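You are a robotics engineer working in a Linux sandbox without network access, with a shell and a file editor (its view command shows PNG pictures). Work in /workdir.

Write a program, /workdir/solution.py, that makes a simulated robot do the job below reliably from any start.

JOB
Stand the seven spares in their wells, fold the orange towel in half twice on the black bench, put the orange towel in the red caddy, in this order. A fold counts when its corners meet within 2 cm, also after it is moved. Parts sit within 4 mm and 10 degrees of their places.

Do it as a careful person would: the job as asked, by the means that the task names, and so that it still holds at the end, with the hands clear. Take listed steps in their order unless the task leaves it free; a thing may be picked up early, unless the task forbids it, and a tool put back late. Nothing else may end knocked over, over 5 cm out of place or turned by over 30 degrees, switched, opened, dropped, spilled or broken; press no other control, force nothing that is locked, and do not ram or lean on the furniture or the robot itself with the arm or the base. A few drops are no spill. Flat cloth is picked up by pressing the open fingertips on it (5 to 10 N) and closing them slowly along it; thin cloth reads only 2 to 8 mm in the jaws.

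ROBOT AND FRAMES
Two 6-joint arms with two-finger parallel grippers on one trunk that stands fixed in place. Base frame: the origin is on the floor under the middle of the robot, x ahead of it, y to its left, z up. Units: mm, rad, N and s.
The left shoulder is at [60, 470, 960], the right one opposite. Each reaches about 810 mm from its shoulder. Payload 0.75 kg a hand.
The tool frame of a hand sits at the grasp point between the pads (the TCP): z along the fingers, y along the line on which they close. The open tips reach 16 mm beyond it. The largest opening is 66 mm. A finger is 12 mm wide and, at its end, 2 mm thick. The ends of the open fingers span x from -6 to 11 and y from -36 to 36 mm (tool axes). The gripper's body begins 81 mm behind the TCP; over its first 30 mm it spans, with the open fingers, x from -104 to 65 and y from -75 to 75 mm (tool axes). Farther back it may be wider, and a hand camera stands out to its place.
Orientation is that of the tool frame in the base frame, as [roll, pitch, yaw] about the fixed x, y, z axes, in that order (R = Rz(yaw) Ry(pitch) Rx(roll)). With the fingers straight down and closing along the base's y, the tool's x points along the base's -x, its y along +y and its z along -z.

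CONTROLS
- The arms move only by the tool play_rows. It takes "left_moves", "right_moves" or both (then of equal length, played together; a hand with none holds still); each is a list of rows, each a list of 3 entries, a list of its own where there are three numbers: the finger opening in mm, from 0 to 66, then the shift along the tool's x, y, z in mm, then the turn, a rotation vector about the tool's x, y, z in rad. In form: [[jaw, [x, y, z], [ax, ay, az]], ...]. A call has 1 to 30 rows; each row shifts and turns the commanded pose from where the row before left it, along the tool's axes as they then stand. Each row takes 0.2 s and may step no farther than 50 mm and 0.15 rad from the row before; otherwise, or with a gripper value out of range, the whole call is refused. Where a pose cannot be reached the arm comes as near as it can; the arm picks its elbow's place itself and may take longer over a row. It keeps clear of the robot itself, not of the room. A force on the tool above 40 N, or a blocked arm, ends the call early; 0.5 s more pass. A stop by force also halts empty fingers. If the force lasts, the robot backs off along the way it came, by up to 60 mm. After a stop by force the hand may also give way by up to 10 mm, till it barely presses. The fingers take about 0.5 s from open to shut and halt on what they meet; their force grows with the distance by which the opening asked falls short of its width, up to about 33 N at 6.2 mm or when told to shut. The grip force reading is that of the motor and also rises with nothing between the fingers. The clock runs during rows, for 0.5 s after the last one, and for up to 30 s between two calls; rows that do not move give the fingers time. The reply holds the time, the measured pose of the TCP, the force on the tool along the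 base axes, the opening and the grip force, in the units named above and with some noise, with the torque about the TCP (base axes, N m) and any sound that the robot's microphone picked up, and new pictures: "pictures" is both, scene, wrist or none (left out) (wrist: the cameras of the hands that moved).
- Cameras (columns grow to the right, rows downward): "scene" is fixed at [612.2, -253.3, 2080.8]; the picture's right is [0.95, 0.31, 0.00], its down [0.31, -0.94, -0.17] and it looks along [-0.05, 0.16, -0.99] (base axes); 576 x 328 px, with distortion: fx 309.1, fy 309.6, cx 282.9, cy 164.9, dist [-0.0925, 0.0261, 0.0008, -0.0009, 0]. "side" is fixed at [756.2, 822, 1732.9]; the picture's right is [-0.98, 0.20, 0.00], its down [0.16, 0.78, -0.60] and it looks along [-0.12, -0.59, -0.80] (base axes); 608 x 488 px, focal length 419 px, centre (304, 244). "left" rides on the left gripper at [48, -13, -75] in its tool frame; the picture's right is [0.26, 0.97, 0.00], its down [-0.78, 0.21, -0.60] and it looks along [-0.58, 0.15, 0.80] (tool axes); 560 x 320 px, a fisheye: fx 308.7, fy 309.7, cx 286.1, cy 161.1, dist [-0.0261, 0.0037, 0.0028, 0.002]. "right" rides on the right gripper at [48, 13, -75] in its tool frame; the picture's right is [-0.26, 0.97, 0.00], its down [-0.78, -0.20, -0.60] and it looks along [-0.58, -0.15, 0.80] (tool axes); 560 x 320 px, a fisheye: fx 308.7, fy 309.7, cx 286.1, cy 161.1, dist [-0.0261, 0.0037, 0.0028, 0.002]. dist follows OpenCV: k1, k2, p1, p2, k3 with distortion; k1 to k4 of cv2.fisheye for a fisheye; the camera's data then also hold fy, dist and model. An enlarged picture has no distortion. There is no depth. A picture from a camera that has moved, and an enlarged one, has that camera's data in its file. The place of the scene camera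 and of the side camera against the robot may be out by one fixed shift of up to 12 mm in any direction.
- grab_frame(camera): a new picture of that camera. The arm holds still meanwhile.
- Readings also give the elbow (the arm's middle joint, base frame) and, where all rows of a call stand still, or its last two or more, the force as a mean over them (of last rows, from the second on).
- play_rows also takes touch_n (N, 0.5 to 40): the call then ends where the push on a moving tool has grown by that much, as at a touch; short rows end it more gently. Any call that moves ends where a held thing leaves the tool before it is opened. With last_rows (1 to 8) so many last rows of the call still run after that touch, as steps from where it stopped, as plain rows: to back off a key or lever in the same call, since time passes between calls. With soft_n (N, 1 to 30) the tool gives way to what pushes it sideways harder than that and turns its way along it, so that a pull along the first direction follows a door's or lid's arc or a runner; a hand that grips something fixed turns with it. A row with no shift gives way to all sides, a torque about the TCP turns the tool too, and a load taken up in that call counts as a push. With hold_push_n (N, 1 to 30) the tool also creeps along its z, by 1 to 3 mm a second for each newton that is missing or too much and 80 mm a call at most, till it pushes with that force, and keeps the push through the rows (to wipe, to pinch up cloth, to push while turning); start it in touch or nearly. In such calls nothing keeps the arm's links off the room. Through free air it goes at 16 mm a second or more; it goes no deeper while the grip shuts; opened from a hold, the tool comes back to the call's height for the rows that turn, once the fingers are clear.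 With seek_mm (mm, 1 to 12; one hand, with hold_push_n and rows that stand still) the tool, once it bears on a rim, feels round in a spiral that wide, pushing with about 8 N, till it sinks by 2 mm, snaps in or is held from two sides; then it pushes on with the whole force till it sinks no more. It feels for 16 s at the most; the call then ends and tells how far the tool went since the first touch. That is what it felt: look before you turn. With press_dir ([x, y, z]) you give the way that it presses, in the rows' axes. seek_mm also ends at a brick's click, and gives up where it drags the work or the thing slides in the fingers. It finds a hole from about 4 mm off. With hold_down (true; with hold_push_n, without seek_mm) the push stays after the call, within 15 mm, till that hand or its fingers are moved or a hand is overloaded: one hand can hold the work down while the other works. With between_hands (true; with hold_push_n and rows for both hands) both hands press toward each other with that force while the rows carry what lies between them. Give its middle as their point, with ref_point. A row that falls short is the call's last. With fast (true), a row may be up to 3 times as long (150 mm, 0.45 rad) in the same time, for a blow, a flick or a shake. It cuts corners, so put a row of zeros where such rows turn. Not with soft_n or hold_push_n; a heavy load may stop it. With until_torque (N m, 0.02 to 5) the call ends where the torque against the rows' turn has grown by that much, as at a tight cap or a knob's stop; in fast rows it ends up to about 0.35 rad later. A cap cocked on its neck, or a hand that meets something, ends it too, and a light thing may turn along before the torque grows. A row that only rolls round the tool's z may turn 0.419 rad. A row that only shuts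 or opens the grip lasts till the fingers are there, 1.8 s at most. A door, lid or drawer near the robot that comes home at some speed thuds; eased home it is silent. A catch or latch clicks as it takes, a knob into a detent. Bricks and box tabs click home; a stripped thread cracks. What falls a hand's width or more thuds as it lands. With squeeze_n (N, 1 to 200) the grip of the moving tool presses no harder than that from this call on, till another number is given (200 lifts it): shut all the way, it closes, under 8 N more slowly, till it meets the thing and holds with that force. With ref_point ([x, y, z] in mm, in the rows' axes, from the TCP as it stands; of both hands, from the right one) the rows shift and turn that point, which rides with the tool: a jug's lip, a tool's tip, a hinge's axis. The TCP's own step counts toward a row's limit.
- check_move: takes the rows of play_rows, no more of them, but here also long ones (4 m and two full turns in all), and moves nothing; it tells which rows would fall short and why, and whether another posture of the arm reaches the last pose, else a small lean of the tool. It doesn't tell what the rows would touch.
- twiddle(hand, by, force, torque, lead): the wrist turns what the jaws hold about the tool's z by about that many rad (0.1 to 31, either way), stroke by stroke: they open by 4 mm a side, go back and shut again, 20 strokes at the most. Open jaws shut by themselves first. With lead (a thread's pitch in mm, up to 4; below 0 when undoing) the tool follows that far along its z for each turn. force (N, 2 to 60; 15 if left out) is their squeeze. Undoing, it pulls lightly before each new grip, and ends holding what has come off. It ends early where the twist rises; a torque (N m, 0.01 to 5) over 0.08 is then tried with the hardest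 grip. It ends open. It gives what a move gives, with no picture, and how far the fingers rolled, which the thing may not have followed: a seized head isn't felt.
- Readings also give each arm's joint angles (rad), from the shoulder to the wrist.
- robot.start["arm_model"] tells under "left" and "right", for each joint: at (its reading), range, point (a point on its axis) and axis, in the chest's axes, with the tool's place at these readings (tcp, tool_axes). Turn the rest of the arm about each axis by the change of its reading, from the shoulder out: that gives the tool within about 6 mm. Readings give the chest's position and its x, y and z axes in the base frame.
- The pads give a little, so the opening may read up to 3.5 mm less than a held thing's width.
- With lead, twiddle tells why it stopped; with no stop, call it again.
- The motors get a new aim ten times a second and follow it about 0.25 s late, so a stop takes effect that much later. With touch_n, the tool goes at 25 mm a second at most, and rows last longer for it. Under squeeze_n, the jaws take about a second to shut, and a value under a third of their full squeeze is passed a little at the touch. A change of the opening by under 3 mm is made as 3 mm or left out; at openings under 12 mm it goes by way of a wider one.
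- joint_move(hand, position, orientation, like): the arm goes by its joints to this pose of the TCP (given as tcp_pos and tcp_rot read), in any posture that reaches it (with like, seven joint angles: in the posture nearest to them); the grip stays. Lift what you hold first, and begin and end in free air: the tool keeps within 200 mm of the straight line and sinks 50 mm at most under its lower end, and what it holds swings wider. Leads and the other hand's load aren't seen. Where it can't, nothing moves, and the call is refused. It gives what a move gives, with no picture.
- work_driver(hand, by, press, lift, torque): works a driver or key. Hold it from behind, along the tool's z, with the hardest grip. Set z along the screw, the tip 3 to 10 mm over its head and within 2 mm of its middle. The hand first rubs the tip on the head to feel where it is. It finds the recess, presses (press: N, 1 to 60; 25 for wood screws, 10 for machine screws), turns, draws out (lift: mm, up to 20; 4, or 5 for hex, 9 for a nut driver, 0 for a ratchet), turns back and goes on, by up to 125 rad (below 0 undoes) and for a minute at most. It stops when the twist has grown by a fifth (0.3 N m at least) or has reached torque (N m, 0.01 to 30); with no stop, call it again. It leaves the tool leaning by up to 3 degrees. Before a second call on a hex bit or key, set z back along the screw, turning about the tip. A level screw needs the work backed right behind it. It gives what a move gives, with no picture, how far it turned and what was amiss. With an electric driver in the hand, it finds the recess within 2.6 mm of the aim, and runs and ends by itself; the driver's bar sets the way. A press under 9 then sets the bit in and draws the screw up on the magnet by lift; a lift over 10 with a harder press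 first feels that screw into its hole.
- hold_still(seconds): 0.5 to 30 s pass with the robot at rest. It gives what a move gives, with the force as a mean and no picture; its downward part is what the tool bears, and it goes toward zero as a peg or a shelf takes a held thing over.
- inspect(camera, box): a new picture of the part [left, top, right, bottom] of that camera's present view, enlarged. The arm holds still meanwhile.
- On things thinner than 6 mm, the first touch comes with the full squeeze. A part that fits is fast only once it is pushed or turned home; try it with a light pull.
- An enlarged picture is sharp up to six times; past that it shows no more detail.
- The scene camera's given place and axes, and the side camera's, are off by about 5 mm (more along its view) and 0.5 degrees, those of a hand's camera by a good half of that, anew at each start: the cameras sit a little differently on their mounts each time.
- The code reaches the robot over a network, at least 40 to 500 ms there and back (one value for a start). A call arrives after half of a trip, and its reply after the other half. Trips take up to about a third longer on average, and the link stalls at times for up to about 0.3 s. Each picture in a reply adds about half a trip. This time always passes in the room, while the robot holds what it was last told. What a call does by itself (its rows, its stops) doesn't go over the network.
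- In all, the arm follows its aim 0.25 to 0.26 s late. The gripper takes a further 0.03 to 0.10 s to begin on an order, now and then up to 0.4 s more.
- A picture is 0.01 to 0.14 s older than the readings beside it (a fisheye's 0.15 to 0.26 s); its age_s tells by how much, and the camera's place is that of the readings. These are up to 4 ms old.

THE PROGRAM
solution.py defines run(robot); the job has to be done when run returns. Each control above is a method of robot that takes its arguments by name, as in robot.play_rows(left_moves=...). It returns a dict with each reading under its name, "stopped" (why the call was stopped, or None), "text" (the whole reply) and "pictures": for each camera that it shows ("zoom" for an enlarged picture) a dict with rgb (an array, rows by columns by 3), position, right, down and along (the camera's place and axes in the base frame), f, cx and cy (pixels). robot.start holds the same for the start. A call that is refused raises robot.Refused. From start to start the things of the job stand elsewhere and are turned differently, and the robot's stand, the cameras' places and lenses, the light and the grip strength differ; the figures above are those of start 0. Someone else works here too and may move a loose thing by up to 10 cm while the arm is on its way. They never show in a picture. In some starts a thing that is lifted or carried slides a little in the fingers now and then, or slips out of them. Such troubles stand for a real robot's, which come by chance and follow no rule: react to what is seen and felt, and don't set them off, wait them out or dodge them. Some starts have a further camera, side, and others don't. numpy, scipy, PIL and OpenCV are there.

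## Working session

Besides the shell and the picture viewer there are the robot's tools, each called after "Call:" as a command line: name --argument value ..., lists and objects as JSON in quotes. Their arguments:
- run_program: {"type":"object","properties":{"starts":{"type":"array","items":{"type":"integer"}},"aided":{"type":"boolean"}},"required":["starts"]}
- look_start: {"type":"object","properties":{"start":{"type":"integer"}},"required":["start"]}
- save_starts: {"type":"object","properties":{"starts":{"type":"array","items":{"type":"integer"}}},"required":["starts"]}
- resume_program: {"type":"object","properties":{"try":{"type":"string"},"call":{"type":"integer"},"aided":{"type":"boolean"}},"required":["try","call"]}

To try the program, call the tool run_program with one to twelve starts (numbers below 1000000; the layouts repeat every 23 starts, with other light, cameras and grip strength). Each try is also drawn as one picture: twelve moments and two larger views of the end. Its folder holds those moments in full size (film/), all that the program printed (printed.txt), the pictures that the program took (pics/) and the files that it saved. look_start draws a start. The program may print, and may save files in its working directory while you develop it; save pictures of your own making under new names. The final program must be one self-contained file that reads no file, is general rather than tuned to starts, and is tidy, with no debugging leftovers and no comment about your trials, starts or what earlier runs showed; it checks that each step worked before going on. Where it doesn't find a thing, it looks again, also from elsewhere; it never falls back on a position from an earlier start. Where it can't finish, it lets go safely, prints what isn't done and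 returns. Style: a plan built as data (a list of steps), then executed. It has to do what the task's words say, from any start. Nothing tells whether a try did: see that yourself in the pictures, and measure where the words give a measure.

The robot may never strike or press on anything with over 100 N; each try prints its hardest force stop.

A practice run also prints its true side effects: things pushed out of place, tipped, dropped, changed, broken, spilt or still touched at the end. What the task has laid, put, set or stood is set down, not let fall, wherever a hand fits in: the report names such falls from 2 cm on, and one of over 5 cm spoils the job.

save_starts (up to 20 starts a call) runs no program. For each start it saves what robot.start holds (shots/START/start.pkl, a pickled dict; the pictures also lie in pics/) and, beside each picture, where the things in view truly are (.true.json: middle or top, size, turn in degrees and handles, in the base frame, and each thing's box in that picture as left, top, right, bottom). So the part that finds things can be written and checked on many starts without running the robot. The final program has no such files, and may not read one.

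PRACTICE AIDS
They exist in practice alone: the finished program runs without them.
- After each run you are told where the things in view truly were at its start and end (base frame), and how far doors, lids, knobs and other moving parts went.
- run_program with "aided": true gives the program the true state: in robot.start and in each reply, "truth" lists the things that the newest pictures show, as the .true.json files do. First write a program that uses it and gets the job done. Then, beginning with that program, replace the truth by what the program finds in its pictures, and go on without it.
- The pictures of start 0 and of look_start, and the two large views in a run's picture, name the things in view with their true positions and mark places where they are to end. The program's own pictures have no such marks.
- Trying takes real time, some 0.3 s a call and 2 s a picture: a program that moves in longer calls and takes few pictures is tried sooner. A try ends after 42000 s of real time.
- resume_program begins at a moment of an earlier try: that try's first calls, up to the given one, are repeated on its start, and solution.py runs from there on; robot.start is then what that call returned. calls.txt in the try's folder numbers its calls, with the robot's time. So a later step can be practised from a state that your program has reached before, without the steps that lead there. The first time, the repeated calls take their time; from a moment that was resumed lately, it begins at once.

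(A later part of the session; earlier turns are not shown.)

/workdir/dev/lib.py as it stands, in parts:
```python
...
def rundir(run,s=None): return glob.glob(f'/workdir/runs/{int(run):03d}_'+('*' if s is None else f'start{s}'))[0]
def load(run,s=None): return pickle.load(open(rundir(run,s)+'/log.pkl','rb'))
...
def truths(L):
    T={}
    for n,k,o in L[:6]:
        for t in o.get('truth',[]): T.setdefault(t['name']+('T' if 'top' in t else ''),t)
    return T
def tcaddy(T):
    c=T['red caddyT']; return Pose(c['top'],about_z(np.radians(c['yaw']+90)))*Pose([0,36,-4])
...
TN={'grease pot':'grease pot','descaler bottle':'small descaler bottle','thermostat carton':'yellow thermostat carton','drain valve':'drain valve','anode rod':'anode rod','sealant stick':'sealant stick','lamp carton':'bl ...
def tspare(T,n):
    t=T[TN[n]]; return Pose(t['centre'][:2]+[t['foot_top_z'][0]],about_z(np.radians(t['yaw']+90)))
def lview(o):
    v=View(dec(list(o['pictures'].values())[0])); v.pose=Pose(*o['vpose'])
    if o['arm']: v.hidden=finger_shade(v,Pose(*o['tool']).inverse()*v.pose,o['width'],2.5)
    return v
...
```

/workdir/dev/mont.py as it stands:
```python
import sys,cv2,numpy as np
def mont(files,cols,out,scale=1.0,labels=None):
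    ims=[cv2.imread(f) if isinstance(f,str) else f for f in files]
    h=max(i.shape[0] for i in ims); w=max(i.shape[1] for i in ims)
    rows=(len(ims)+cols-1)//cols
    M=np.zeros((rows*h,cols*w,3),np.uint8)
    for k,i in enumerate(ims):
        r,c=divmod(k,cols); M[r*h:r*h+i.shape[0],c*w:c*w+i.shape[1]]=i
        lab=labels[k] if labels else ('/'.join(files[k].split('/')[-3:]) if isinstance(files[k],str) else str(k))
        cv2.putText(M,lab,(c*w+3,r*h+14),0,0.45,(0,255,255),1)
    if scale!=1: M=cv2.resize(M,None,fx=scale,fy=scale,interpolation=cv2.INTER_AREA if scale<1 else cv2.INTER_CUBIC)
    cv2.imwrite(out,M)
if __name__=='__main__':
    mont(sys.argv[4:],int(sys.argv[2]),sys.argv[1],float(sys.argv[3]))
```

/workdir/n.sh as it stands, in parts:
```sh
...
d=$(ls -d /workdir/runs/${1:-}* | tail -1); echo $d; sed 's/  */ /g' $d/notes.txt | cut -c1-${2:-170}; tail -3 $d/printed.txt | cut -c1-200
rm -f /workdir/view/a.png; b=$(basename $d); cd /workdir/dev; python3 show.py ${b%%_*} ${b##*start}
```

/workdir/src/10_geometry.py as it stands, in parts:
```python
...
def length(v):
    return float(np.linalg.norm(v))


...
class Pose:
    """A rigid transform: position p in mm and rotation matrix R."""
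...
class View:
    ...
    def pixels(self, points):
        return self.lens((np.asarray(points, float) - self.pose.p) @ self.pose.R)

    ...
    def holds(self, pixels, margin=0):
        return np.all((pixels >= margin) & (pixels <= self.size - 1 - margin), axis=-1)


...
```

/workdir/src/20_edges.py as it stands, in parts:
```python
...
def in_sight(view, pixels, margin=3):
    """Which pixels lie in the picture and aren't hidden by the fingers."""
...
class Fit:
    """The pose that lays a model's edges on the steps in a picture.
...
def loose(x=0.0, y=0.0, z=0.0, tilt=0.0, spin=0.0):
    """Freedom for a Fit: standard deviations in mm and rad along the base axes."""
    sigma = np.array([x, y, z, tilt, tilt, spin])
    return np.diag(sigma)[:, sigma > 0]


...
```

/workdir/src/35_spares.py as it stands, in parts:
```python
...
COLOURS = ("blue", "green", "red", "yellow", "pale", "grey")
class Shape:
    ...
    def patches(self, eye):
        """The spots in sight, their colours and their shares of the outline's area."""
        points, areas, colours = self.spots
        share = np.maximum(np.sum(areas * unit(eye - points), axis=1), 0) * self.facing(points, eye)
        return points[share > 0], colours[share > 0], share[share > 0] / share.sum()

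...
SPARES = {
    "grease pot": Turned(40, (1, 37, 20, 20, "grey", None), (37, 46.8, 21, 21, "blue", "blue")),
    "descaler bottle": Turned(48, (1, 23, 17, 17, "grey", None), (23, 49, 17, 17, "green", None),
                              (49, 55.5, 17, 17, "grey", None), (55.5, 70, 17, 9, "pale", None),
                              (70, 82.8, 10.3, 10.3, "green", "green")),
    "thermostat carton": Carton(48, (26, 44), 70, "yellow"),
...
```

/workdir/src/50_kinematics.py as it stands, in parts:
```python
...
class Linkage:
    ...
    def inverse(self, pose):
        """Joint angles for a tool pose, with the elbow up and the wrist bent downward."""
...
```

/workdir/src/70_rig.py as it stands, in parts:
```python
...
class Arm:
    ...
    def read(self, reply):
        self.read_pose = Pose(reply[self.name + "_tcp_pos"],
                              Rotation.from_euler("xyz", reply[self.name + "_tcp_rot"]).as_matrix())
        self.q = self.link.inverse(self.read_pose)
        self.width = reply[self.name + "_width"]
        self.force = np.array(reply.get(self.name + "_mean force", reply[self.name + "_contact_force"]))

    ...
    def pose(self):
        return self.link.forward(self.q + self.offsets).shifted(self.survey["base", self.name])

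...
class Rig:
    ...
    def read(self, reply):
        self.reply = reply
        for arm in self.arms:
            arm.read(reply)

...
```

Call:
run_program --starts '[23,25,26,28,30,31,33,35,36,38]' --aided true

```text
start 23: the program ran to its end; ended at 197 s after 142 calls; force stops 0; side effects: none; picture: runs/026_start23/film.png
truly, at the start (base frame, mm): grease pot middle [616.0, 390.0, 763.0], turned 169.0 degrees; small descaler bottle middle [665.0, 169.0, 781.0], turned -12.0 degrees; yellow thermostat carton middle [484.0, 342.0, 774.0], turned 51.0 degrees; drain valve middle [375.0, 391.0, 767.0], turned 23.0 degrees; anode rod middle [540.0, 325.0, 787.0], turned -77.0 degrees; sealant stick middle [389.0, 493.0, 775.0], turned 89.0 degrees; blue lamp carton middle [492.0, 274.0, 766.0], turned 52.0 degrees; orange towel middle [505.0, 7.0, 743.0], its own corners [[385.0, -198.0, 742.0], [638.0, -187.0, 744.0], [619.0, 211.0, 742.0], [375.0, 200.0, 742.0]], 97% lying open; black bench top [664.0, -25.0, 739.0], turned -92.0 degrees; red caddy top [513.0, -415.0, 743.0], turned -92.0 degrees
truly, at the end (base frame, mm): grease pot middle [492.0, 515.0, 763.0], turned 127.0 degrees; small descaler bottle middle [474.0, 318.0, 756.0], turned 78.0 degrees; yellow thermostat carton middle [414.0, 205.0, 756.0], turned 56.0 degrees; drain valve middle [565.0, 284.0, 753.0], turned -60.0 degrees; anode rod middle [521.0, 457.0, 750.0], turned -138.0 degrees; sealant stick middle [460.0, 128.0, 780.0], turned 106.0 degrees; blue lamp carton middle [501.0, 286.0, 766.0], turned 66.0 degrees; orange towel middle [505.0, 7.0, 743.0], its own corners [[385.0, -198.0, 742.0], [638.0, -187.0, 744.0], [619.0, 211.0, 742.0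], [373.0, 200.0, 741.0]], 97% lying open; black bench top [664.0, -25.0, 739.0], turned -92.0 degrees; red caddy top [513.0, -415.0, 743.0], turned -92.0 degrees

start 25: the program ran to its end; ended at 209 s after 141 calls; force stops 0; side effects: none; picture: runs/026_start25/film.png
truly, at the start (base frame, mm): grease pot middle [649.0, 457.0, 763.0], turned 80.0 degrees; small descaler bottle middle [382.0, 475.0, 781.0], turned -34.0 degrees; yellow thermostat carton middle [567.0, 262.0, 774.0], turned 150.0 degrees; drain valve middle [553.0, 511.0, 767.0], turned 113.0 degrees; anode rod middle [487.0, 321.0, 788.0], turned -52.0 degrees; sealant stick middle [404.0, 341.0, 775.0], turned 81.0 degrees; blue lamp carton middle [269.0, 275.0, 767.0], turned -91.0 degrees; orange towel middle [452.0, 12.0, 744.0], its own corners [[325.0, -189.0, 742.0], [578.0, -186.0, 744.0], [573.0, 212.0, 742.0], [329.0, 210.0, 742.0]], 98% lying open; black bench top [579.0, -23.0, 739.0], turned -91.0 degrees; red caddy top [434.0, -415.0, 743.0], turned -91.0 degrees; red caddy middle [435.0, -379.0, 754.0], turned -91.0 degrees
truly, at the end (base frame, mm): grease pot middle [494.0, 136.0, 764.0], turned 146.0 degrees; small descaler bottle middle [390.0, 118.0, 760.0], turned -35.0 degrees; yellow thermostat carton middle [529.0, 203.0, 757.0], turned 177.0 degrees; drain valve middle [475.0, 263.0, 753.0], turned 143.0 degrees; anode rod middle [448.0, 226.0, 751.0], turned 78.0 degrees; sealant stick middle [458.0, 76.0, 756.0], turned 143.0 degrees; blue lamp carton middle [527.0, 281.0, 750.0], turned 160.0 degrees; orange towel middle [451.0, 12.0, 743.0], its own corners [[325.0, -189.0, 742.0], [578.0, -186.0, 744.0], [573.0, 212.0, 742.0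], [325.0, 208.0, 742.0]], 98% lying open; black bench top [579.0, -23.0, 739.0], turned -91.0 degrees; red caddy top [434.0, -415.0, 743.0], turned -91.0 degrees; red caddy middle [435.0, -379.0, 754.0], turned -91.0 degrees

start 26: the program ran to its end; ended at 232 s after 144 calls; force stops 0; side effects: none; picture: runs/026_start26/film.png
truly, at the start (base frame, mm): grease pot middle [379.0, 482.0, 765.0], turned -90.0 degrees; small descaler bottle middle [553.0, 282.0, 783.0], turned -37.0 degrees; yellow thermostat carton middle [680.0, 249.0, 776.0], turned -58.0 degrees; drain valve middle [676.0, 334.0, 769.0], turned 17.0 degrees; anode rod middle [475.0, 347.0, 789.0], turned -121.0 degrees; sealant stick middle [421.0, 428.0, 777.0], turned -96.0 degrees; blue lamp carton middle [394.0, 297.0, 768.0], turned 23.0 degrees; orange towel middle [459.0, 49.0, 745.0], its own corners [[358.0, -165.0, 744.0], [608.0, -132.0, 746.0], [555.0, 262.0, 744.0], [313.0, 231.0, 744.0]], 97% lying open; black bench top [593.0, -2.0, 741.0], turned -92.0 degrees; red caddy top [445.0, -394.0, 745.0], turned -92.0 degrees; red caddy middle [446.0, -358.0, 756.0], turned -92.0 degrees
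truly, at the end (base frame, mm): grease pot middle [557.0, 221.0, 764.0], turned -81.0 degrees; small descaler bottle middle [440.0, 397.0, 783.0], turned -62.0 degrees; yellow thermostat carton middle [481.0, 382.0, 763.0], turned -154.0 degrees; drain valve middle [438.0, 181.0, 759.0], turned -60.0 degrees; anode rod middle [398.0, 196.0, 756.0], turned 176.0 degrees; sealant stick middle [438.0, 305.0, 754.0], turned 33.0 degrees; blue lamp carton middle [453.0, 83.0, 757.0], turned 10.0 degrees; orange towel middle [459.0, 49.0, 745.0], its own corners [[358.0, -165.0, 744.0], [608.0, -132.0, 746.0], [555.0, 262.0, 744.0], [313.0, 231.0, 744.0]], 97% lying open; black bench top [593.0, -2.0, 741.0], turned -92.0 degrees; red caddy top [445.0, -394.0, 745.0], turned -92.0 degrees

start 28: the program ran to its end; ended at 151 s after 109 calls; force stops 0; side effects: none; picture: runs/026_start28/film.png
truly, at the start (base frame, mm): grease pot middle [325.0, 302.0, 772.0], turned -62.0 degrees; small descaler bottle middle [519.0, 427.0, 790.0], turned -102.0 degrees; yellow thermostat carton middle [279.0, 387.0, 783.0], turned 71.0 degrees; drain valve middle [569.0, 349.0, 776.0], turned -110.0 degrees; anode rod middle [440.0, 438.0, 796.0], turned -76.0 degrees; sealant stick middle [526.0, 491.0, 784.0], turned 84.0 degrees; blue lamp carton middle [648.0, 123.0, 775.0], turned -68.0 degrees; orange towel middle [436.0, 16.0, 752.0], its own corners [[312.0, -186.0, 751.0], [564.0, -180.0, 753.0], [554.0, 217.0, 751.0], [310.0, 213.0, 751.0]], 97% lying open; black bench top [534.0, -29.0, 748.0], turned -94.0 degrees; red caddy top [373.0, -415.0, 752.0], turned -94.0 degrees; red caddy middle [375.0, -379.0, 763.0], turned -94.0 degrees
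truly, at the end (base frame, mm): grease pot middle [363.0, 392.0, 772.0], turned -47.0 degrees; small descaler bottle middle [544.0, 258.0, 765.0], turned 128.0 degrees; yellow thermostat carton middle [525.0, 314.0, 770.0], turned -165.0 degrees; drain valve middle [427.0, 324.0, 762.0], turned 48.0 degrees; anode rod middle [477.0, 483.0, 759.0], turned -43.0 degrees; sealant stick middle [470.0, 404.0, 761.0], turned 144.0 degrees; blue lamp carton middle [648.0, 123.0, 775.0], turned -68.0 degrees; orange towel middle [436.0, 16.0, 752.0], its own corners [[312.0, -186.0, 751.0], [564.0, -180.0, 753.0], [554.0, 217.0, 751.0], [310.0, 213.0, 751.0]], 97% lying open; black bench top [534.0, -29.0, 748.0], turned -94.0 degrees; red caddy top [373.0, -415.0, 752.0], turned -94.0 degrees; red caddy middle [375.0, -379.0, 763.0], turned -94.0 degrees

start 30: the program ran to its end; ended at 220 s after 136 calls; force stops 0; side effects: none; picture: runs/026_start30/film.png
truly, at the start (base frame, mm): grease pot middle [394.0, 276.0, 763.0], turned 18.0 degrees; small descaler bottle middle [441.0, 398.0, 781.0], turned 7.0 degrees; yellow thermostat carton middle [599.0, 276.0, 774.0], turned -148.0 degrees; drain valve middle [595.0, 352.0, 767.0], turned -19.0 degrees; anode rod middle [381.0, 449.0, 787.0], turned -53.0 degrees; sealant stick middle [328.0, 491.0, 775.0], turned 149.0 degrees; blue lamp carton middle [569.0, 402.0, 766.0], turned 153.0 degrees; orange towel middle [449.0, 17.0, 743.0], its own corners [[331.0, -188.0, 742.0], [583.0, -176.0, 744.0], [562.0, 222.0, 742.0], [318.0, 210.0, 742.0]], 97% lying open; black bench top [574.0, -6.0, 739.0], turned -92.0 degrees; red caddy top [428.0, -398.0, 743.0], turned -92.0 degrees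; red caddy middle [429.0, -362.0, 754.0], turned -92.0 degrees
truly, at the end (base frame, mm): grease pot middle [460.0, 285.0, 759.0], turned -162.0 degrees; small descaler bottle middle [415.0, 397.0, 755.0], turned 33.0 degrees; yellow thermostat carton middle [465.0, 173.0, 769.0], turned -96.0 degrees; drain valve middle [422.0, 294.0, 753.0], turned -170.0 degrees; anode rod middle [491.0, 148.0, 754.0], turned 6.0 degrees; sealant stick middle [366.0, 316.0, 752.0], turned 104.0 degrees; blue lamp carton middle [492.0, 237.0, 753.0], turned -165.0 degrees; orange towel middle [449.0, 17.0, 743.0], its own corners [[331.0, -188.0, 742.0], [583.0, -176.0, 744.0], [562.0, 222.0, 742.0], [318.0, 210.0, 742.0]], 97% lying open; black bench top [574.0, -6.0, 739.0], turned -92.0 degrees; red caddy top [428.0, -398.0, 743.0], turned -92.0 degrees; red caddy middle [429.0, -362.0, 754.0], turned -92.0 degrees

start 31: the program ran to its end; ended at 215 s after 143 calls; force stops 0; side effects: none; picture: runs/026_start31/film.png
truly, at the start (base frame, mm): grease pot middle [456.0, 415.0, 768.0], turned 16.0 degrees; small descaler bottle middle [613.0, 549.0, 786.0], turned -63.0 degrees; yellow thermostat carton middle [549.0, 533.0, 779.0], turned -169.0 degrees; drain valve middle [350.0, 371.0, 772.0], turned -157.0 degrees; anode rod middle [294.0, 417.0, 792.0], turned -49.0 degrees; sealant stick middle [642.0, 442.0, 780.0], turned -66.0 degrees; blue lamp carton middle [357.0, 454.0, 771.0], turned -64.0 degrees; orange towel middle [477.0, 72.0, 748.0], its own corners [[362.0, -135.0, 747.0], [614.0, -118.0, 749.0], [587.0, 279.0, 747.0], [343.0, 263.0, 747.0]], 97% lying open; black bench top [620.0, 61.0, 744.0], turned -84.0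 degrees; red caddy top [527.0, -347.0, 748.0], turned -84.0 degrees; red caddy middle [523.0, -311.0, 759.0], turned -84.0 degrees
truly, at the end (base frame, mm): grease pot middle [395.0, 248.0, 769.0], turned 65.0 degrees; small descaler bottle middle [457.0, 272.0, 763.0], turned 7.0 degrees; yellow thermostat carton middle [544.0, 285.0, 760.0], turned 110.0 degrees; drain valve middle [564.0, 420.0, 758.0], turned 153.0 degrees; anode rod middle [371.0, 308.0, 754.0], turned 81.0 degrees; sealant stick middle [488.0, 278.0, 759.0], turned 35.0 degrees; blue lamp carton middle [430.0, 269.0, 773.0], turned -171.0 degrees; orange towel middle [477.0, 72.0, 748.0], its own corners [[362.0, -135.0, 747.0], [614.0, -118.0, 749.0], [589.0, 277.0, 746.0], [342.0, 262.0, 747.0]], 97% lying open; black bench top [620.0, 61.0, 744.0], turned -84.0 degrees; red caddy top [527.0, -347.0, 748.0], turned -84.0 degrees

start 33: the program ran to its end; ended at 221 s after 136 calls; force stops 0; side effects: none; picture: runs/026_start33/film.png
truly, at the start (base frame, mm): grease pot middle [331.0, 346.0, 757.0], turned 78.0 degrees; small descaler bottle middle [394.0, 554.0, 775.0], turned -109.0 degrees; yellow thermostat carton middle [540.0, 447.0, 768.0], turned -114.0 degrees; drain valve middle [315.0, 418.0, 762.0], turned -159.0 degrees; anode rod middle [503.0, 359.0, 782.0], turned -93.0 degrees; sealant stick middle [426.0, 327.0, 769.0], turned 92.0 degrees; blue lamp carton middle [445.0, 471.0, 761.0], turned 170.0 degrees; orange towel middle [454.0, 78.0, 738.0], its own corners [[359.0, -140.0, 736.0], [609.0, -99.0, 739.0], [543.0, 294.0, 736.0], [302.0, 255.0, 736.0]], 97% lying open; black bench top [628.0, 54.0, 734.0], turned -84.0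 degrees; red caddy top [535.0, -354.0, 737.0], turned -84.0 degrees; red caddy middle [531.0, -318.0, 748.0], turned -84.0 degrees
truly, at the end (base frame, mm): grease pot middle [461.0, 345.0, 755.0], turned -57.0 degrees; small descaler bottle middle [562.0, 324.0, 750.0], turned 101.0 degrees; yellow thermostat carton middle [493.0, 123.0, 752.0], turned 147.0 degrees; drain valve middle [554.0, 224.0, 751.0], turned 95.0 degrees; anode rod middle [396.0, 328.0, 745.0], turned -44.0 degrees; sealant stick middle [465.0, 416.0, 747.0], turned -102.0 degrees; blue lamp carton middle [492.0, 290.0, 749.0], turned -164.0 degrees; orange towel middle [454.0, 78.0, 738.0], its own corners [[359.0, -140.0, 736.0], [609.0, -99.0, 739.0], [543.0, 294.0, 736.0], [302.0, 255.0, 736.0]], 97% lying open; black bench top [628.0, 54.0, 734.0], turned -84.0 degrees; red caddy top [535.0, -354.0, 737.0], turned -84.0 degrees

start 35: the program ran to its end; ended at 198 s after 122 calls; force stops 0; side effects: none; picture: runs/026_start35/film.png
truly, at the start (base frame, mm): grease pot middle [695.0, 418.0, 765.0], turned -14.0 degrees; small descaler bottle middle [304.0, 258.0, 783.0], turned -155.0 degrees; yellow thermostat carton middle [543.0, 450.0, 776.0], turned -68.0 degrees; drain valve middle [341.0, 362.0, 769.0], turned 165.0 degrees; anode rod middle [501.0, 248.0, 790.0], turned -63.0 degrees; sealant stick middle [453.0, 283.0, 777.0], turned -33.0 degrees; blue lamp carton middle [443.0, 368.0, 769.0], turned -79.0 degrees; orange towel middle [395.0, -3.0, 746.0], its own corners [[258.0, -196.0, 744.0], [511.0, -207.0, 747.0], [526.0, 191.0, 744.0], [282.0, 201.0, 744.0]], 97% lying open; black bench top [569.0, -67.0, 741.0], turned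 -96.0 degrees; red caddy top [391.0, -446.0, 745.0], turned -96.0 degrees; red caddy middle [395.0, -410.0, 756.0], turned -96.0 degrees
truly, at the end (base frame, mm): grease pot middle [429.0, 226.0, 762.0], turned -163.0 degrees; small descaler bottle middle [495.0, 130.0, 762.0], turned 103.0 degrees; yellow thermostat carton middle [438.0, 151.0, 781.0], turned -134.0 degrees; drain valve middle [457.0, 352.0, 755.0], turned 144.0 degrees; anode rod middle [467.0, 89.0, 757.0], turned -115.0 degrees; sealant stick middle [510.0, 185.0, 758.0], turned -45.0 degrees; blue lamp carton middle [393.0, 365.0, 752.0], turned -91.0 degrees; orange towel middle [395.0, -3.0, 746.0], its own corners [[258.0, -196.0, 744.0], [511.0, -207.0, 747.0], [526.0, 191.0, 744.0], [282.0, 201.0, 744.0]], 97% lying open; black bench top [569.0, -67.0, 741.0], turned -96.0 degrees; red caddy top [391.0, -446.0, 745.0], turned -96.0 degrees; red caddy middle [395.0, -410.0, 756.0], turned -96.0 degrees

start 36: the program ran to its end; ended at 197 s after 141 calls; force stops 0; side effects: none; picture: runs/026_start36/film.png
truly, at the start (base frame, mm): grease pot middle [488.0, 455.0, 771.0], turned 32.0 degrees; small descaler bottle middle [412.0, 583.0, 789.0], turned 100.0 degrees; yellow thermostat carton middle [469.0, 321.0, 782.0], turned -99.0 degrees; drain valve middle [610.0, 460.0, 775.0], turned -4.0 degrees; anode rod middle [392.0, 468.0, 795.0], turned -104.0 degrees; sealant stick middle [548.0, 486.0, 783.0], turned -2.0 degrees; blue lamp carton middle [270.0, 334.0, 774.0], turned 144.0 degrees; orange towel middle [499.0, 82.0, 752.0], its own corners [[385.0, -126.0, 750.0], [637.0, -108.0, 752.0], [608.0, 289.0, 750.0], [364.0, 272.0,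 750.0]], 96% lying open; black bench top [616.0, 57.0, 747.0], turned -85.0 degrees; red caddy top [515.0, -349.0, 751.0], turned -85.0 degrees; red caddy middle [512.0, -313.0, 762.0], turned -85.0 degrees
truly, at the end (base frame, mm): grease pot middle [457.0, 356.0, 771.0], turned 53.0 degrees; small descaler bottle middle [538.0, 352.0, 764.0], turned 156.0 degrees; yellow thermostat carton middle [422.0, 270.0, 765.0], turned -129.0 degrees; drain valve middle [460.0, 150.0, 765.0], turned 132.0 degrees; anode rod middle [403.0, 149.0, 762.0], turned 136.0 degrees; sealant stick middle [478.0, 304.0, 762.0], turned -34.0 degrees; blue lamp carton middle [538.0, 241.0, 763.0], turned -83.0 degrees; orange towel middle [499.0, 82.0, 751.0], its own corners [[385.0, -126.0, 750.0], [637.0, -108.0, 752.0], [608.0, 289.0, 750.0], [361.0, 271.0, 750.0]], 96% lying open; black bench top [616.0, 57.0, 747.0], turned -85.0 degrees; red caddy top [515.0, -349.0, 751.0], turned -85.0 degrees

start 38: the program ran to its end; ended at 197 s after 138 calls; force stops 0; side effects: none; picture: runs/026_start38/film.png
truly, at the start (base frame, mm): grease pot middle [548.0, 589.0, 770.0], turned -31.0 degrees; small descaler bottle middle [595.0, 360.0, 788.0], turned -78.0 degrees; yellow thermostat carton middle [412.0, 525.0, 781.0], turned 11.0 degrees; drain valve middle [259.0, 412.0, 775.0], turned 122.0 degrees; anode rod middle [277.0, 485.0, 795.0], turned -101.0 degrees; sealant stick middle [393.0, 339.0, 782.0], turned 38.0 degrees; blue lamp carton middle [329.0, 410.0, 774.0], turned 105.0 degrees; orange towel middle [441.0, 66.0, 751.0], its own corners [[328.0, -143.0, 749.0], [580.0, -123.0, 752.0], [548.0, 273.0, 749.0], [304.0, 255.0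, 749.0]], 95% lying open; black bench top [549.0, 47.0, 746.0], turned -86.0 degrees; red caddy top [439.0, -356.0, 750.0], turned -86.0 degrees; red caddy middle [437.0, -320.0, 761.0], turned -86.0 degrees
truly, at the end (base frame, mm): grease pot middle [571.0, 172.0, 769.0], turned -133.0 degrees; small descaler bottle middle [409.0, 135.0, 767.0], turned 174.0 degrees; yellow thermostat carton middle [403.0, 430.0, 759.0], turned 20.0 degrees; drain valve middle [521.0, 322.0, 761.0], turned 152.0 degrees; anode rod middle [474.0, 129.0, 762.0], turned 136.0 degrees; sealant stick middle [567.0, 310.0, 760.0], turned -37.0 degrees; blue lamp carton middle [426.0, 335.0, 757.0], turned -8.0 degrees; orange towel middle [440.0, 66.0, 751.0], its own corners [[328.0, -143.0, 749.0], [580.0, -123.0, 752.0], [548.0, 274.0, 749.0], [304.0, 255.0, 749.0]], 95% lying open; black bench top [549.0, 47.0, 746.0], turned -86.0 degrees; red caddy top [439.0, -356.0, 750.0], turned -86.0 degrees; red caddy middle [437.0, -320.0, 761.0], turned -86.0 degrees
```

```bash
cd /workdir; grep -h -E "MOVED|STOPPED|noplan" runs/026*/notes.txt | cut -c1-330; grep -c DROPPED runs/026*/notes.txt; grep -h DROPPED runs/026_start23/notes.txt | cut -c1-330
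```

```text
[12] STOPPED left hand out of reach, approached as far as the arm can row 15 (row 15: the arm would meet the robot's body; short by 26.0 mm and 0.07 rad)
[69] noplan lamp carton
runs/026_start23/notes.txt:7
runs/026_start25/notes.txt:7
runs/026_start26/notes.txt:7
runs/026_start28/notes.txt:5
runs/026_start30/notes.txt:7
runs/026_start31/notes.txt:7
runs/026_start33/notes.txt:7
runs/026_start35/notes.txt:6
runs/026_start36/notes.txt:7
runs/026_start38/notes.txt:7
[41] DROPPED {'name': 'sealant stick', 'centre': [460.0, 128.0, 780.0], 'size': [26.0, 26.0, 72.0], 'yaw': 106.0, 'tilt': 0, 'foot_top_z': [744.0, 816.0]}
[55] DROPPED {'name': 'blue lamp carton', 'centre': [502.0, 290.0, 766.0], 'size': [22.0, 22.0, 55.0], 'yaw': 61.0, 'tilt': 0, 'foot_top_z': [739.0, 794.0]}
[71] DROPPED {'name': 'drain valve', 'centre': [565.0, 284.0, 753.0], 'size': [28.0, 32.0, 56.0], 'yaw': -60.0, 'tilt': 90, 'foot_top_z': [732.0, 774.0]}
[85] DROPPED {'name': 'grease pot', 'centre': [485.0, 419.0, 763.0], 'size': [42.0, 42.0, 48.0], 'yaw': 128.0, 'tilt': 0, 'foot_top_z': [739.0, 787.0]}
[101] DROPPED {'name': 'yellow thermostat carton', 'centre': [414.0, 205.0, 756.0], 'size': [44.0, 26.0, 70.0], 'yaw': 56.0, 'tilt': 94, 'foot_top_z': [739.0, 773.0]}
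[115] DROPPED {'name': 'anode rod', 'centre': [495.0, 433.0, 750.0], 'size': [22.0, 22.0, 97.0], 'yaw': 42.0, 'tilt': 90, 'foot_top_z': [737.0, 762.0]}
[131] DROPPED {'name': 'small descaler bottle', 'centre': [474.0, 318.0, 756.0], 'size': [34.0, 34.0, 84.0], 'yaw': 78.0, 'tilt': 90, 'foot_top_z': [733.0, 778.0]}
```

```bash
cd /workdir/dev && python3 - <<'E'
from lib import *
import re
S=[23,25,26,28,30,31,33,35,36,38]; ims=[];lab=[]
for s in S:
    N=open(rundir(26,s)+'/notes.txt').read().split('\n')
    for l in N:
        if ' hover ' in l:
            v=np.array(re.findall(r'-?\d+\.\d*',l),float)
            if v[0]<0.25 or length(v[3:5])>6: print(s,re.sub(' +',' ',l))
        if ' shut ' in l:
            v=np.array(re.findall(r'-?\d+\.\d*',l),float)
            if v[0]<18: print(s,re.sub(' +',' ',l))
    L=load(26,s); t=[o for n,k,o in L if o.get('what')=='tile']
    for i in(4,14):
        im=lview(t[i]).rgb[...,::-1]; ims.append(im[:,120:520]); lab.append(str(s))
mont(ims,5,'/workdir/view/a.png',labels=lab,scale=.85)
E
```

```text
23 [29] hover sealant stick 0.54 1.00 1.69 [ 8.3 -0.8 -0.1 0. -0.2 -0. ]
23 [45] hover lamp carton 0.46 1.00 2.51 [ 8.2 -1.2 -2.7 -0.2 -0.3 0.2]
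23 [59] hover drain valve 0.31 1.00 1.86 [ 7.7 -0.8 -1.4 -0. -0.2 -0. ]
23 [89] hover thermostat carton 0.70 1.00 2.41 [ 7.8 -1.4 -2.4 -0.2 -0.4 0.1]
23 [105] hover anode rod 0.37 1.00 1.35 [ 6.2 -1.3 -0.7 0.1 -0. -0. ]
25 [29] hover sealant stick 0.25 1.00 1.55 [-4.1 6.4 0.4 -0.1 0.1 -0. ]
25 [44] hover thermostat carton 0.66 0.81 2.96 [-7.4 8. -2.9 -0.3 -0.1 0.3]
25 [59] hover grease pot 0.19 0.85 2.01 [-6.7 7.4 -0.1 -0. -0.1 0. ]
25 [75] hover descaler bottle 0.15 1.00 1.19 [-0. 5.7 -0.4 0.1 -0.1 0. ]
25 [90] hover drain valve 0.24 1.00 2.32 [-7.8 8.4 -0.3 0.1 -0.2 -0. ]
25 [104] hover anode rod 0.05 1.00 0.26 [ 1.2 0.5 -0.1 0. -0. -0. ]
25 [119] hover lamp carton 0.50 1.00 2.80 [-8.5 6.4 -2.6 0.1 -0.3 -0.9]
26 [80] hover thermostat carton 0.55 0.38 1.50 [ 0.5 6.2 -0.9 0.2 -0.2 0.6]
28 [58] hover drain valve 0.20 1.00 0.31 [ 0.5 -0.5 -0.2 0. 0.1 0. ]
30 [29] hover lamp carton 0.50 1.00 2.33 [ 6.5 0.4 -2.9 -0.1 -0.1 0.1]
30 [58] hover sealant stick 0.56 1.00 1.28 [ 6. -0.2 -0.3 -0. -0.2 0. ]
35 [87] hover thermostat carton 0.69 1.00 2.85 [ 7. -1.3 -3.4 -0.1 -0.6 -0.1]
38 [29] hover anode rod 0.05 1.00 0.63 [ 2.4 -1.6 0. 0.1 0.1 -0. ]
38 [32] shut 17.80 18.90 [ 0.5 1.3 1.1 0.1 -0.3 0.5]
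38 [44] hover grease pot 0.62 1.00 2.36 [11.2 -3.2 -0.5 0. 0.1 -0. ]
38 [58] hover sealant stick 0.20 1.00 1.07 [ 3.9 -3.1 -0.2 0.2 -0.1 -0. ]
38 [73] hover drain valve 0.15 1.00 2.06 [ 9.9 -2.8 -0.3 -0. 0. 0. ]
38 [89] hover thermostat carton 0.21 0.88 1.55 [-1.5 -4.9 -1.7 0. 0. -0.5]
38 [103] hover descaler bottle 0.58 1.00 2.55 [11.2 -4.4 -0.7 0. -0.4 -0. ]
38 [117] hover lamp carton 0.56 0.90 2.73 [11.3 -2.6 -2. 0.2 -0.2 -0.2]
```

View /workdir/view/a.png

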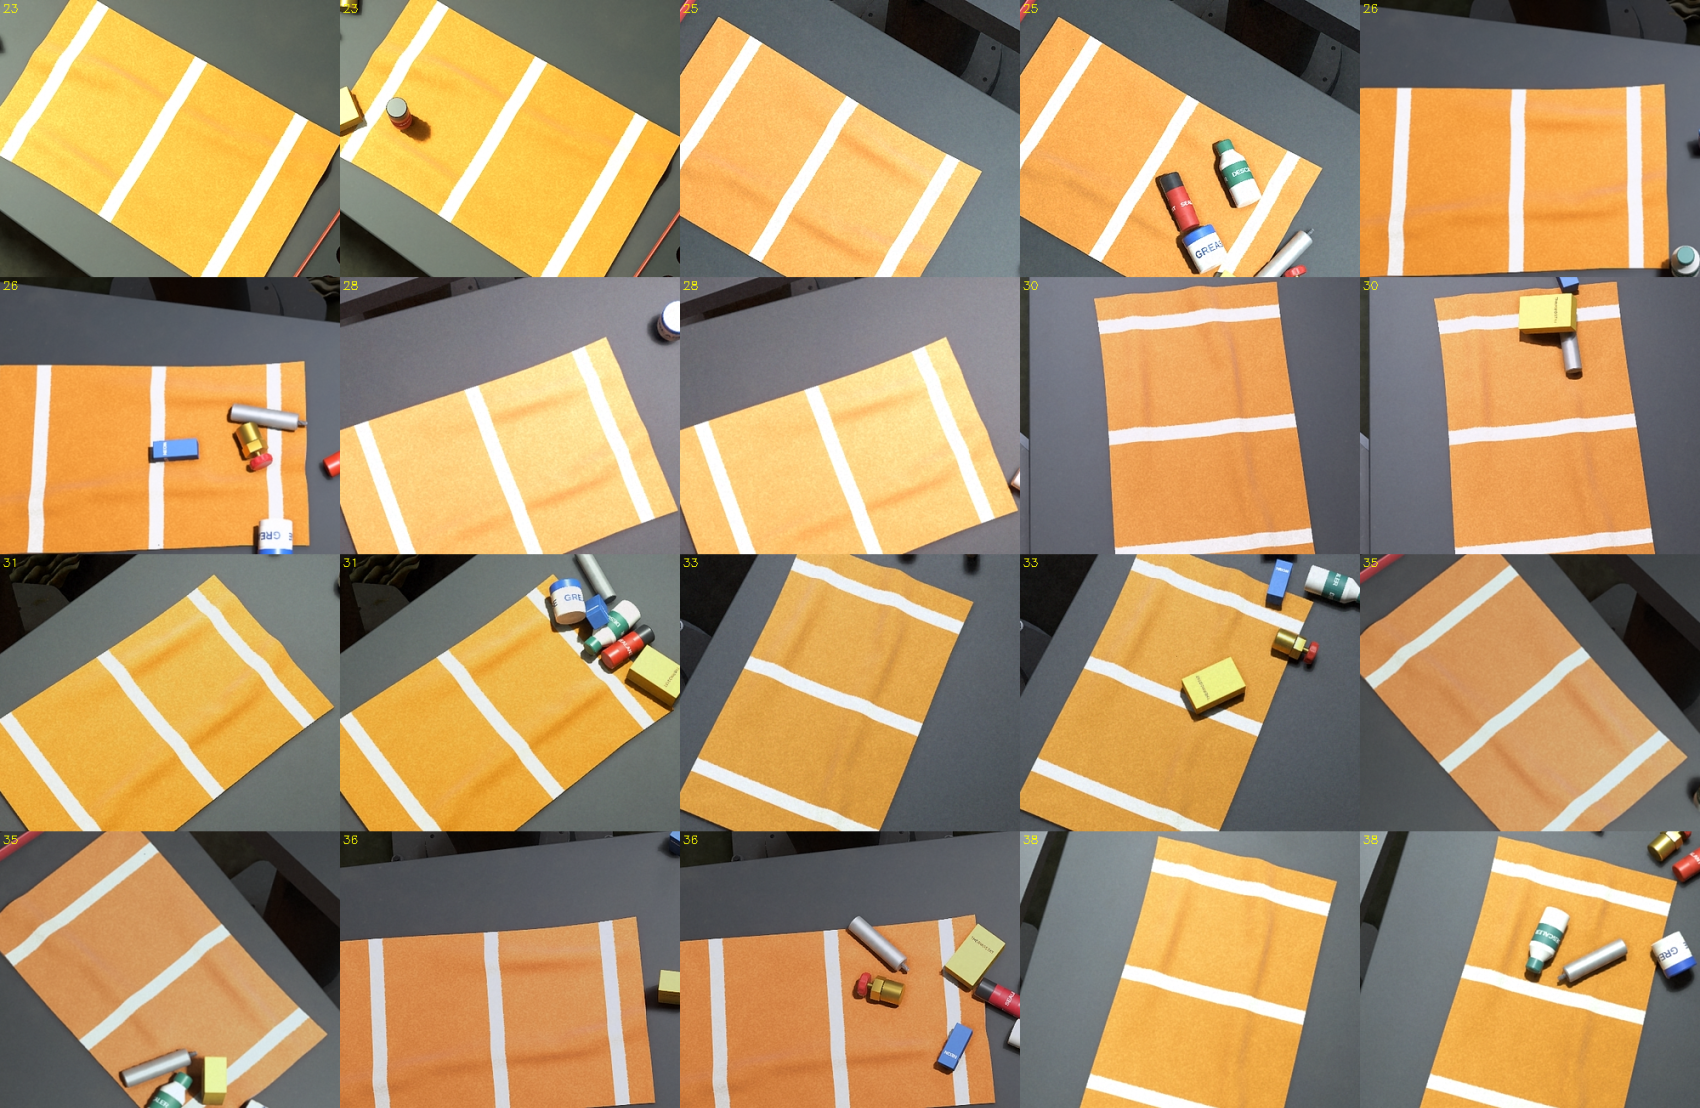

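```bash
cd /workdir/dev && cat >> lib.py <<'E'
D26=[23,25,26,28,30,31,33,35,36,38]
def otruth(o): return {t['name']+('T' if 'top' in t else ''):t for t in o.get('truth',[])}
def gauge(L):
    """true frame -> program's frame, by the caddy"""
    C=[o for n,k,o in L if 'caddy' in o][0]['caddy']; T=truths(L); t=tcaddy(T); return Pose(C[0]-t.p)
E
cat > t12.py <<'E'
from lib import *
import collections
def balanced(rgb):
    x=cv2.GaussianBlur(rgb,(0,0),0.8).astype(np.float32); s=x[::4,::4].reshape(-1,3); s=s[(s.min(1)>35)&(s.max(1)<235)]
    c=np.log(s/s.mean(1,keepdims=True)); m=np.zeros(3)
    for r in(.25,.12): m=np.median(c[np.linalg.norm(c-m,axis=1)<r],axis=0)
    return x*np.exp(-m).astype(np.float32),m,np.median(s[np.linalg.norm(c-m,axis=1)<.12])
R=collections.defaultdict(list)
for s in D26:
    L=load(26,s); G=gauge(L); T=truths(L); ms=[]
    for n,k,o in L:
        if o.get('what')=='tile' and o['phase']==0 or o.get('what')=='hover':
            v=lview(o); x,m,lev=balanced(v.rgb); hsv=cv2.cvtColor(x,cv2.COLOR_RGB2HSV); ms.append(np.append(m,lev))
            for nm,sh in SPARES.items():
                if o['what']=='hover':
                    if nm!=o['name']: continue
                    P=Pose(*o['fit'])
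                else:
                    if TN[nm] not in otruth(o): continue
                    P=G*tspare(otruth(o),nm)
                if not v.holds(v.pixels(P(sh.spots[0])),2).all(): continue
                f=Fit(v,sh.edges,P,loose(4,4,1,0,.03),(8,4,2.5))
                if f.score<.25: continue
                R[o['what'],nm,'fit'].append([f.score,0,0])
                p,c,w=sh.patches(f.pose.inverse()(v.pose.p)); px=v.pixels(f.pose(p)); ok=in_sight(v,px); px=np.round(px).astype(int)
                for ci in set(c[ok]):
                    a=hsv[px[ok&(c==ci),1],px[ok&(c==ci),0]].copy(); a[:,0]=(a[:,0]+60)%360-60; a[:,2]/=lev; R[o['what'],nm,COLOURS[ci]]+=list(a)
    print(s,ms[4],ms[6],ms[-1])
for k in sorted(R):
    a=np.percentile(R[k],[10,50,90],axis=0).T; print(k,a[0] if k[2]=='fit' else (a[0].astype(int).tolist(),a[1].round(2).tolist(),a[2].round(1).tolist()))
E
python3 t12.py | sed 's/0000[0-9]*//g; s/9999[0-9]*//g'
```

```text
23 [ -0.02   0.05  -0.04 109.  ] [ -0.02   0.05  -0.04 139.  ] [-0.02 -0.02  0.04 98.  ]
25 [ -0.08   0.01   0.06 100.  ] [ -0.08   0.02   0.06 136.  ] [ -0.02  -0.     0.02 109.  ]
26 [-0.06 -0.01  0.07 85.  ] [ -0.06  -0.01   0.07 121.  ] [-0.06 -0.02  0.07 86.  ]
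28 [ -0.01  -0.02   0.03 123.  ] [ -0.01  -0.02   0.03 148.  ] [-0.01  0.01  0.   74.  ]
30 [ -0.05  -0.03   0.07 105.  ] [ -0.05  -0.02   0.07 125.  ] [ -0.05   0.03   0.01 114.  ]
31 [ -0.04   0.03   0.01 110.  ] [ -0.04   0.03   0.01 122.  ] [-0.03 -0.02  0.05 79.  ]
33 [-0.07  0.    0.06 90.  ] [ -0.07  -0.     0.06 102.  ] [-0.   -0.03  0.03 94.  ]
35 [-0.04  0.01  0.03 76.  ] [ -0.04   0.01   0.03 105.  ] [  0.04  -0.02  -0.03 105.  ]
36 [-0.04 -0.01  0.04 89.  ] [ -0.04  -0.01   0.05 106.  ] [  0.02   0.03  -0.05 124.  ]
38 [ -0.06   0.01   0.04 113.  ] [ -0.06   0.01   0.04 134.  ] [ -0.02  -0.01   0.03 109.  ]
('hover', 'anode rod', 'fit') [0.38 0.45 0.47]
('hover', 'anode rod', 'grey') ([14, 42, 150], [0.01, 0.03, 0.13], [0.5, 0.9, 1.5])
('hover', 'anode rod', 'pale') ([10, 41, 194], [0.01, 0.04, 0.1], [0.5, 1.9, 2.4])
('hover', 'descaler bottle', 'fit') [0.58 0.6  0.64]
('hover', 'descaler bottle', 'green') ([65, 155, 162], [0.13, 0.3, 0.47], [0.5, 0.9, 1.8])
('hover', 'descaler bottle', 'grey') ([27, 42, 118], [0.05, 0.08, 0.21], [0.6, 1.3, 2.1])
('hover', 'descaler bottle', 'pale') ([28, 39, 82], [0.05, 0.1, 0.26], [1.0, 1.6, 3.0])
('hover', 'drain valve', 'fit') [0.26 0.31 0.33]
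('hover', 'drain valve', 'red') ([-2, 3, 9], [0.59, 0.69, 0.84], [0.8, 1.6, 2.9])
('hover', 'drain valve', 'yellow') ([30, 39, 43], [0.3, 0.6, 0.74], [0.2, 0.4, 1.2])
('hover', 'grease pot', 'blue') ([215, 219, 223], [0.38, 0.67, 0.74], [0.7, 1.4, 2.2])
('hover', 'grease pot', 'fit') [0.57 0.61 0.63]
('hover', 'grease pot', 'grey') ([19, 35, 228], [0.03, 0.08, 0.2], [0.7, 1.3, 1.9])
('hover', 'lamp carton', 'blue') ([212, 217, 221], [0.34, 0.59, 0.67], [0.5, 1.1, 2.2])
('hover', 'lamp carton', 'fit') [0.56 0.6  0.67]
('hover', 'sealant stick', 'fit') [0.44 0.53 0.57]
('hover', 'sealant stick', 'grey') ([-4, 174, 249], [0.01, 0.04, 0.23], [0.2, 0.5, 1.0])
('hover', 'sealant stick', 'red') ([-4, 2, 8], [0.43, 0.63, 0.76], [0.7, 1.1, 1.8])
('hover', 'thermostat carton', 'fit') [0.71 0.73 0.77]
('hover', 'thermostat carton', 'yellow') ([42, 45, 52], [0.53, 0.73, 0.78], [1.1, 1.8, 2.8])
('tile', 'anode rod', 'fit') [0.44 0.54 0.6 ]
('tile', 'anode rod', 'grey') ([13, 30, 128], [0.01, 0.06, 0.23], [0.4, 0.6, 1.2])
('tile', 'anode rod', 'pale') ([5, 29, 287], [0.01, 0.06, 0.12], [1.7, 2.0, 2.4])
('tile', 'descaler bottle', 'fit') [0.56 0.61 0.64]
('tile', 'descaler bottle', 'green') ([57, 133, 161], [0.06, 0.21, 0.35], [0.3, 0.7, 1.8])
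('tile', 'descaler bottle', 'grey') ([24, 37, 72], [0.05, 0.14, 0.28], [0.5, 0.7, 1.5])
('tile', 'descaler bottle', 'pale') ([20, 37, 122], [0.05, 0.1, 0.27], [0.7, 1.7, 2.4])
('tile', 'drain valve', 'fit') [0.34 0.41 0.46]
('tile', 'drain valve', 'red') ([-1, 7, 24], [0.09, 0.41, 0.66], [1.0, 2.0, 3.1])
('tile', 'drain valve', 'yellow') ([17, 36, 43], [0.16, 0.58, 0.81], [0.3, 0.5, 1.1])
('tile', 'grease pot', 'blue') ([76, 216, 226], [0.05, 0.24, 0.56], [0.7, 1.9, 2.6])
('tile', 'grease pot', 'fit') [0.49 0.54 0.59]
('tile', 'grease pot', 'grey') ([-3, 26, 237], [0.06, 0.19, 0.34], [0.5, 0.7, 1.2])
('tile', 'lamp carton', 'blue') ([207, 218, 227], [0.23, 0.39, 0.57], [0.3, 0.8, 2.3])
('tile', 'lamp carton', 'fit') [0.5  0.58 0.64]
('tile', 'sealant stick', 'fit') [0.56 0.62 0.67]
('tile', 'sealant stick', 'grey') ([-18, 15, 209], [0.01, 0.03, 0.31], [0.3, 1.0, 1.9])
('tile', 'sealant stick', 'red') ([-4, 5, 10], [0.28, 0.57, 0.84], [0.4, 0.6, 0.9])
('tile', 'thermostat carton', 'fit') [0.62 0.71 0.75]
('tile', 'thermostat carton', 'yellow') ([36, 42, 54], [0.29, 0.62, 0.85], [0.5, 0.9, 2.5])
```

```bash
cd /workdir/dev && cat > t13.py <<'E'
from lib import *
ims=[]
for ph in(0,1):
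  for nm,sh in SPARES.items():
    for s in D26:
        L=load(26,s); G=gauge(L); best=(-99,np.zeros((100,100,3),np.uint8))
        for n,k,o in L:
            if o.get('what')=='tile' and o['phase']==ph and TN[nm] in otruth(o):
                v=lview(o); p=v.pixels(G(otruth(o)[TN[nm]]['centre'])); m=min(p.min(),(v.size-p).min())
                if m>best[0]: best=(m,cv2.getRectSubPix(v.rgb[...,::-1].copy(),(80,80),tuple(map(float,p))))
        ims.append(best[1][:80,:80])
M=np.array(ims).reshape(2,7,10,80,80,3).transpose(1,3,0,2,4,5).reshape(560,1600,3); cv2.imwrite('/workdir/view/a.png',M)
E
python3 t13.py
```

```text
(no output)
```

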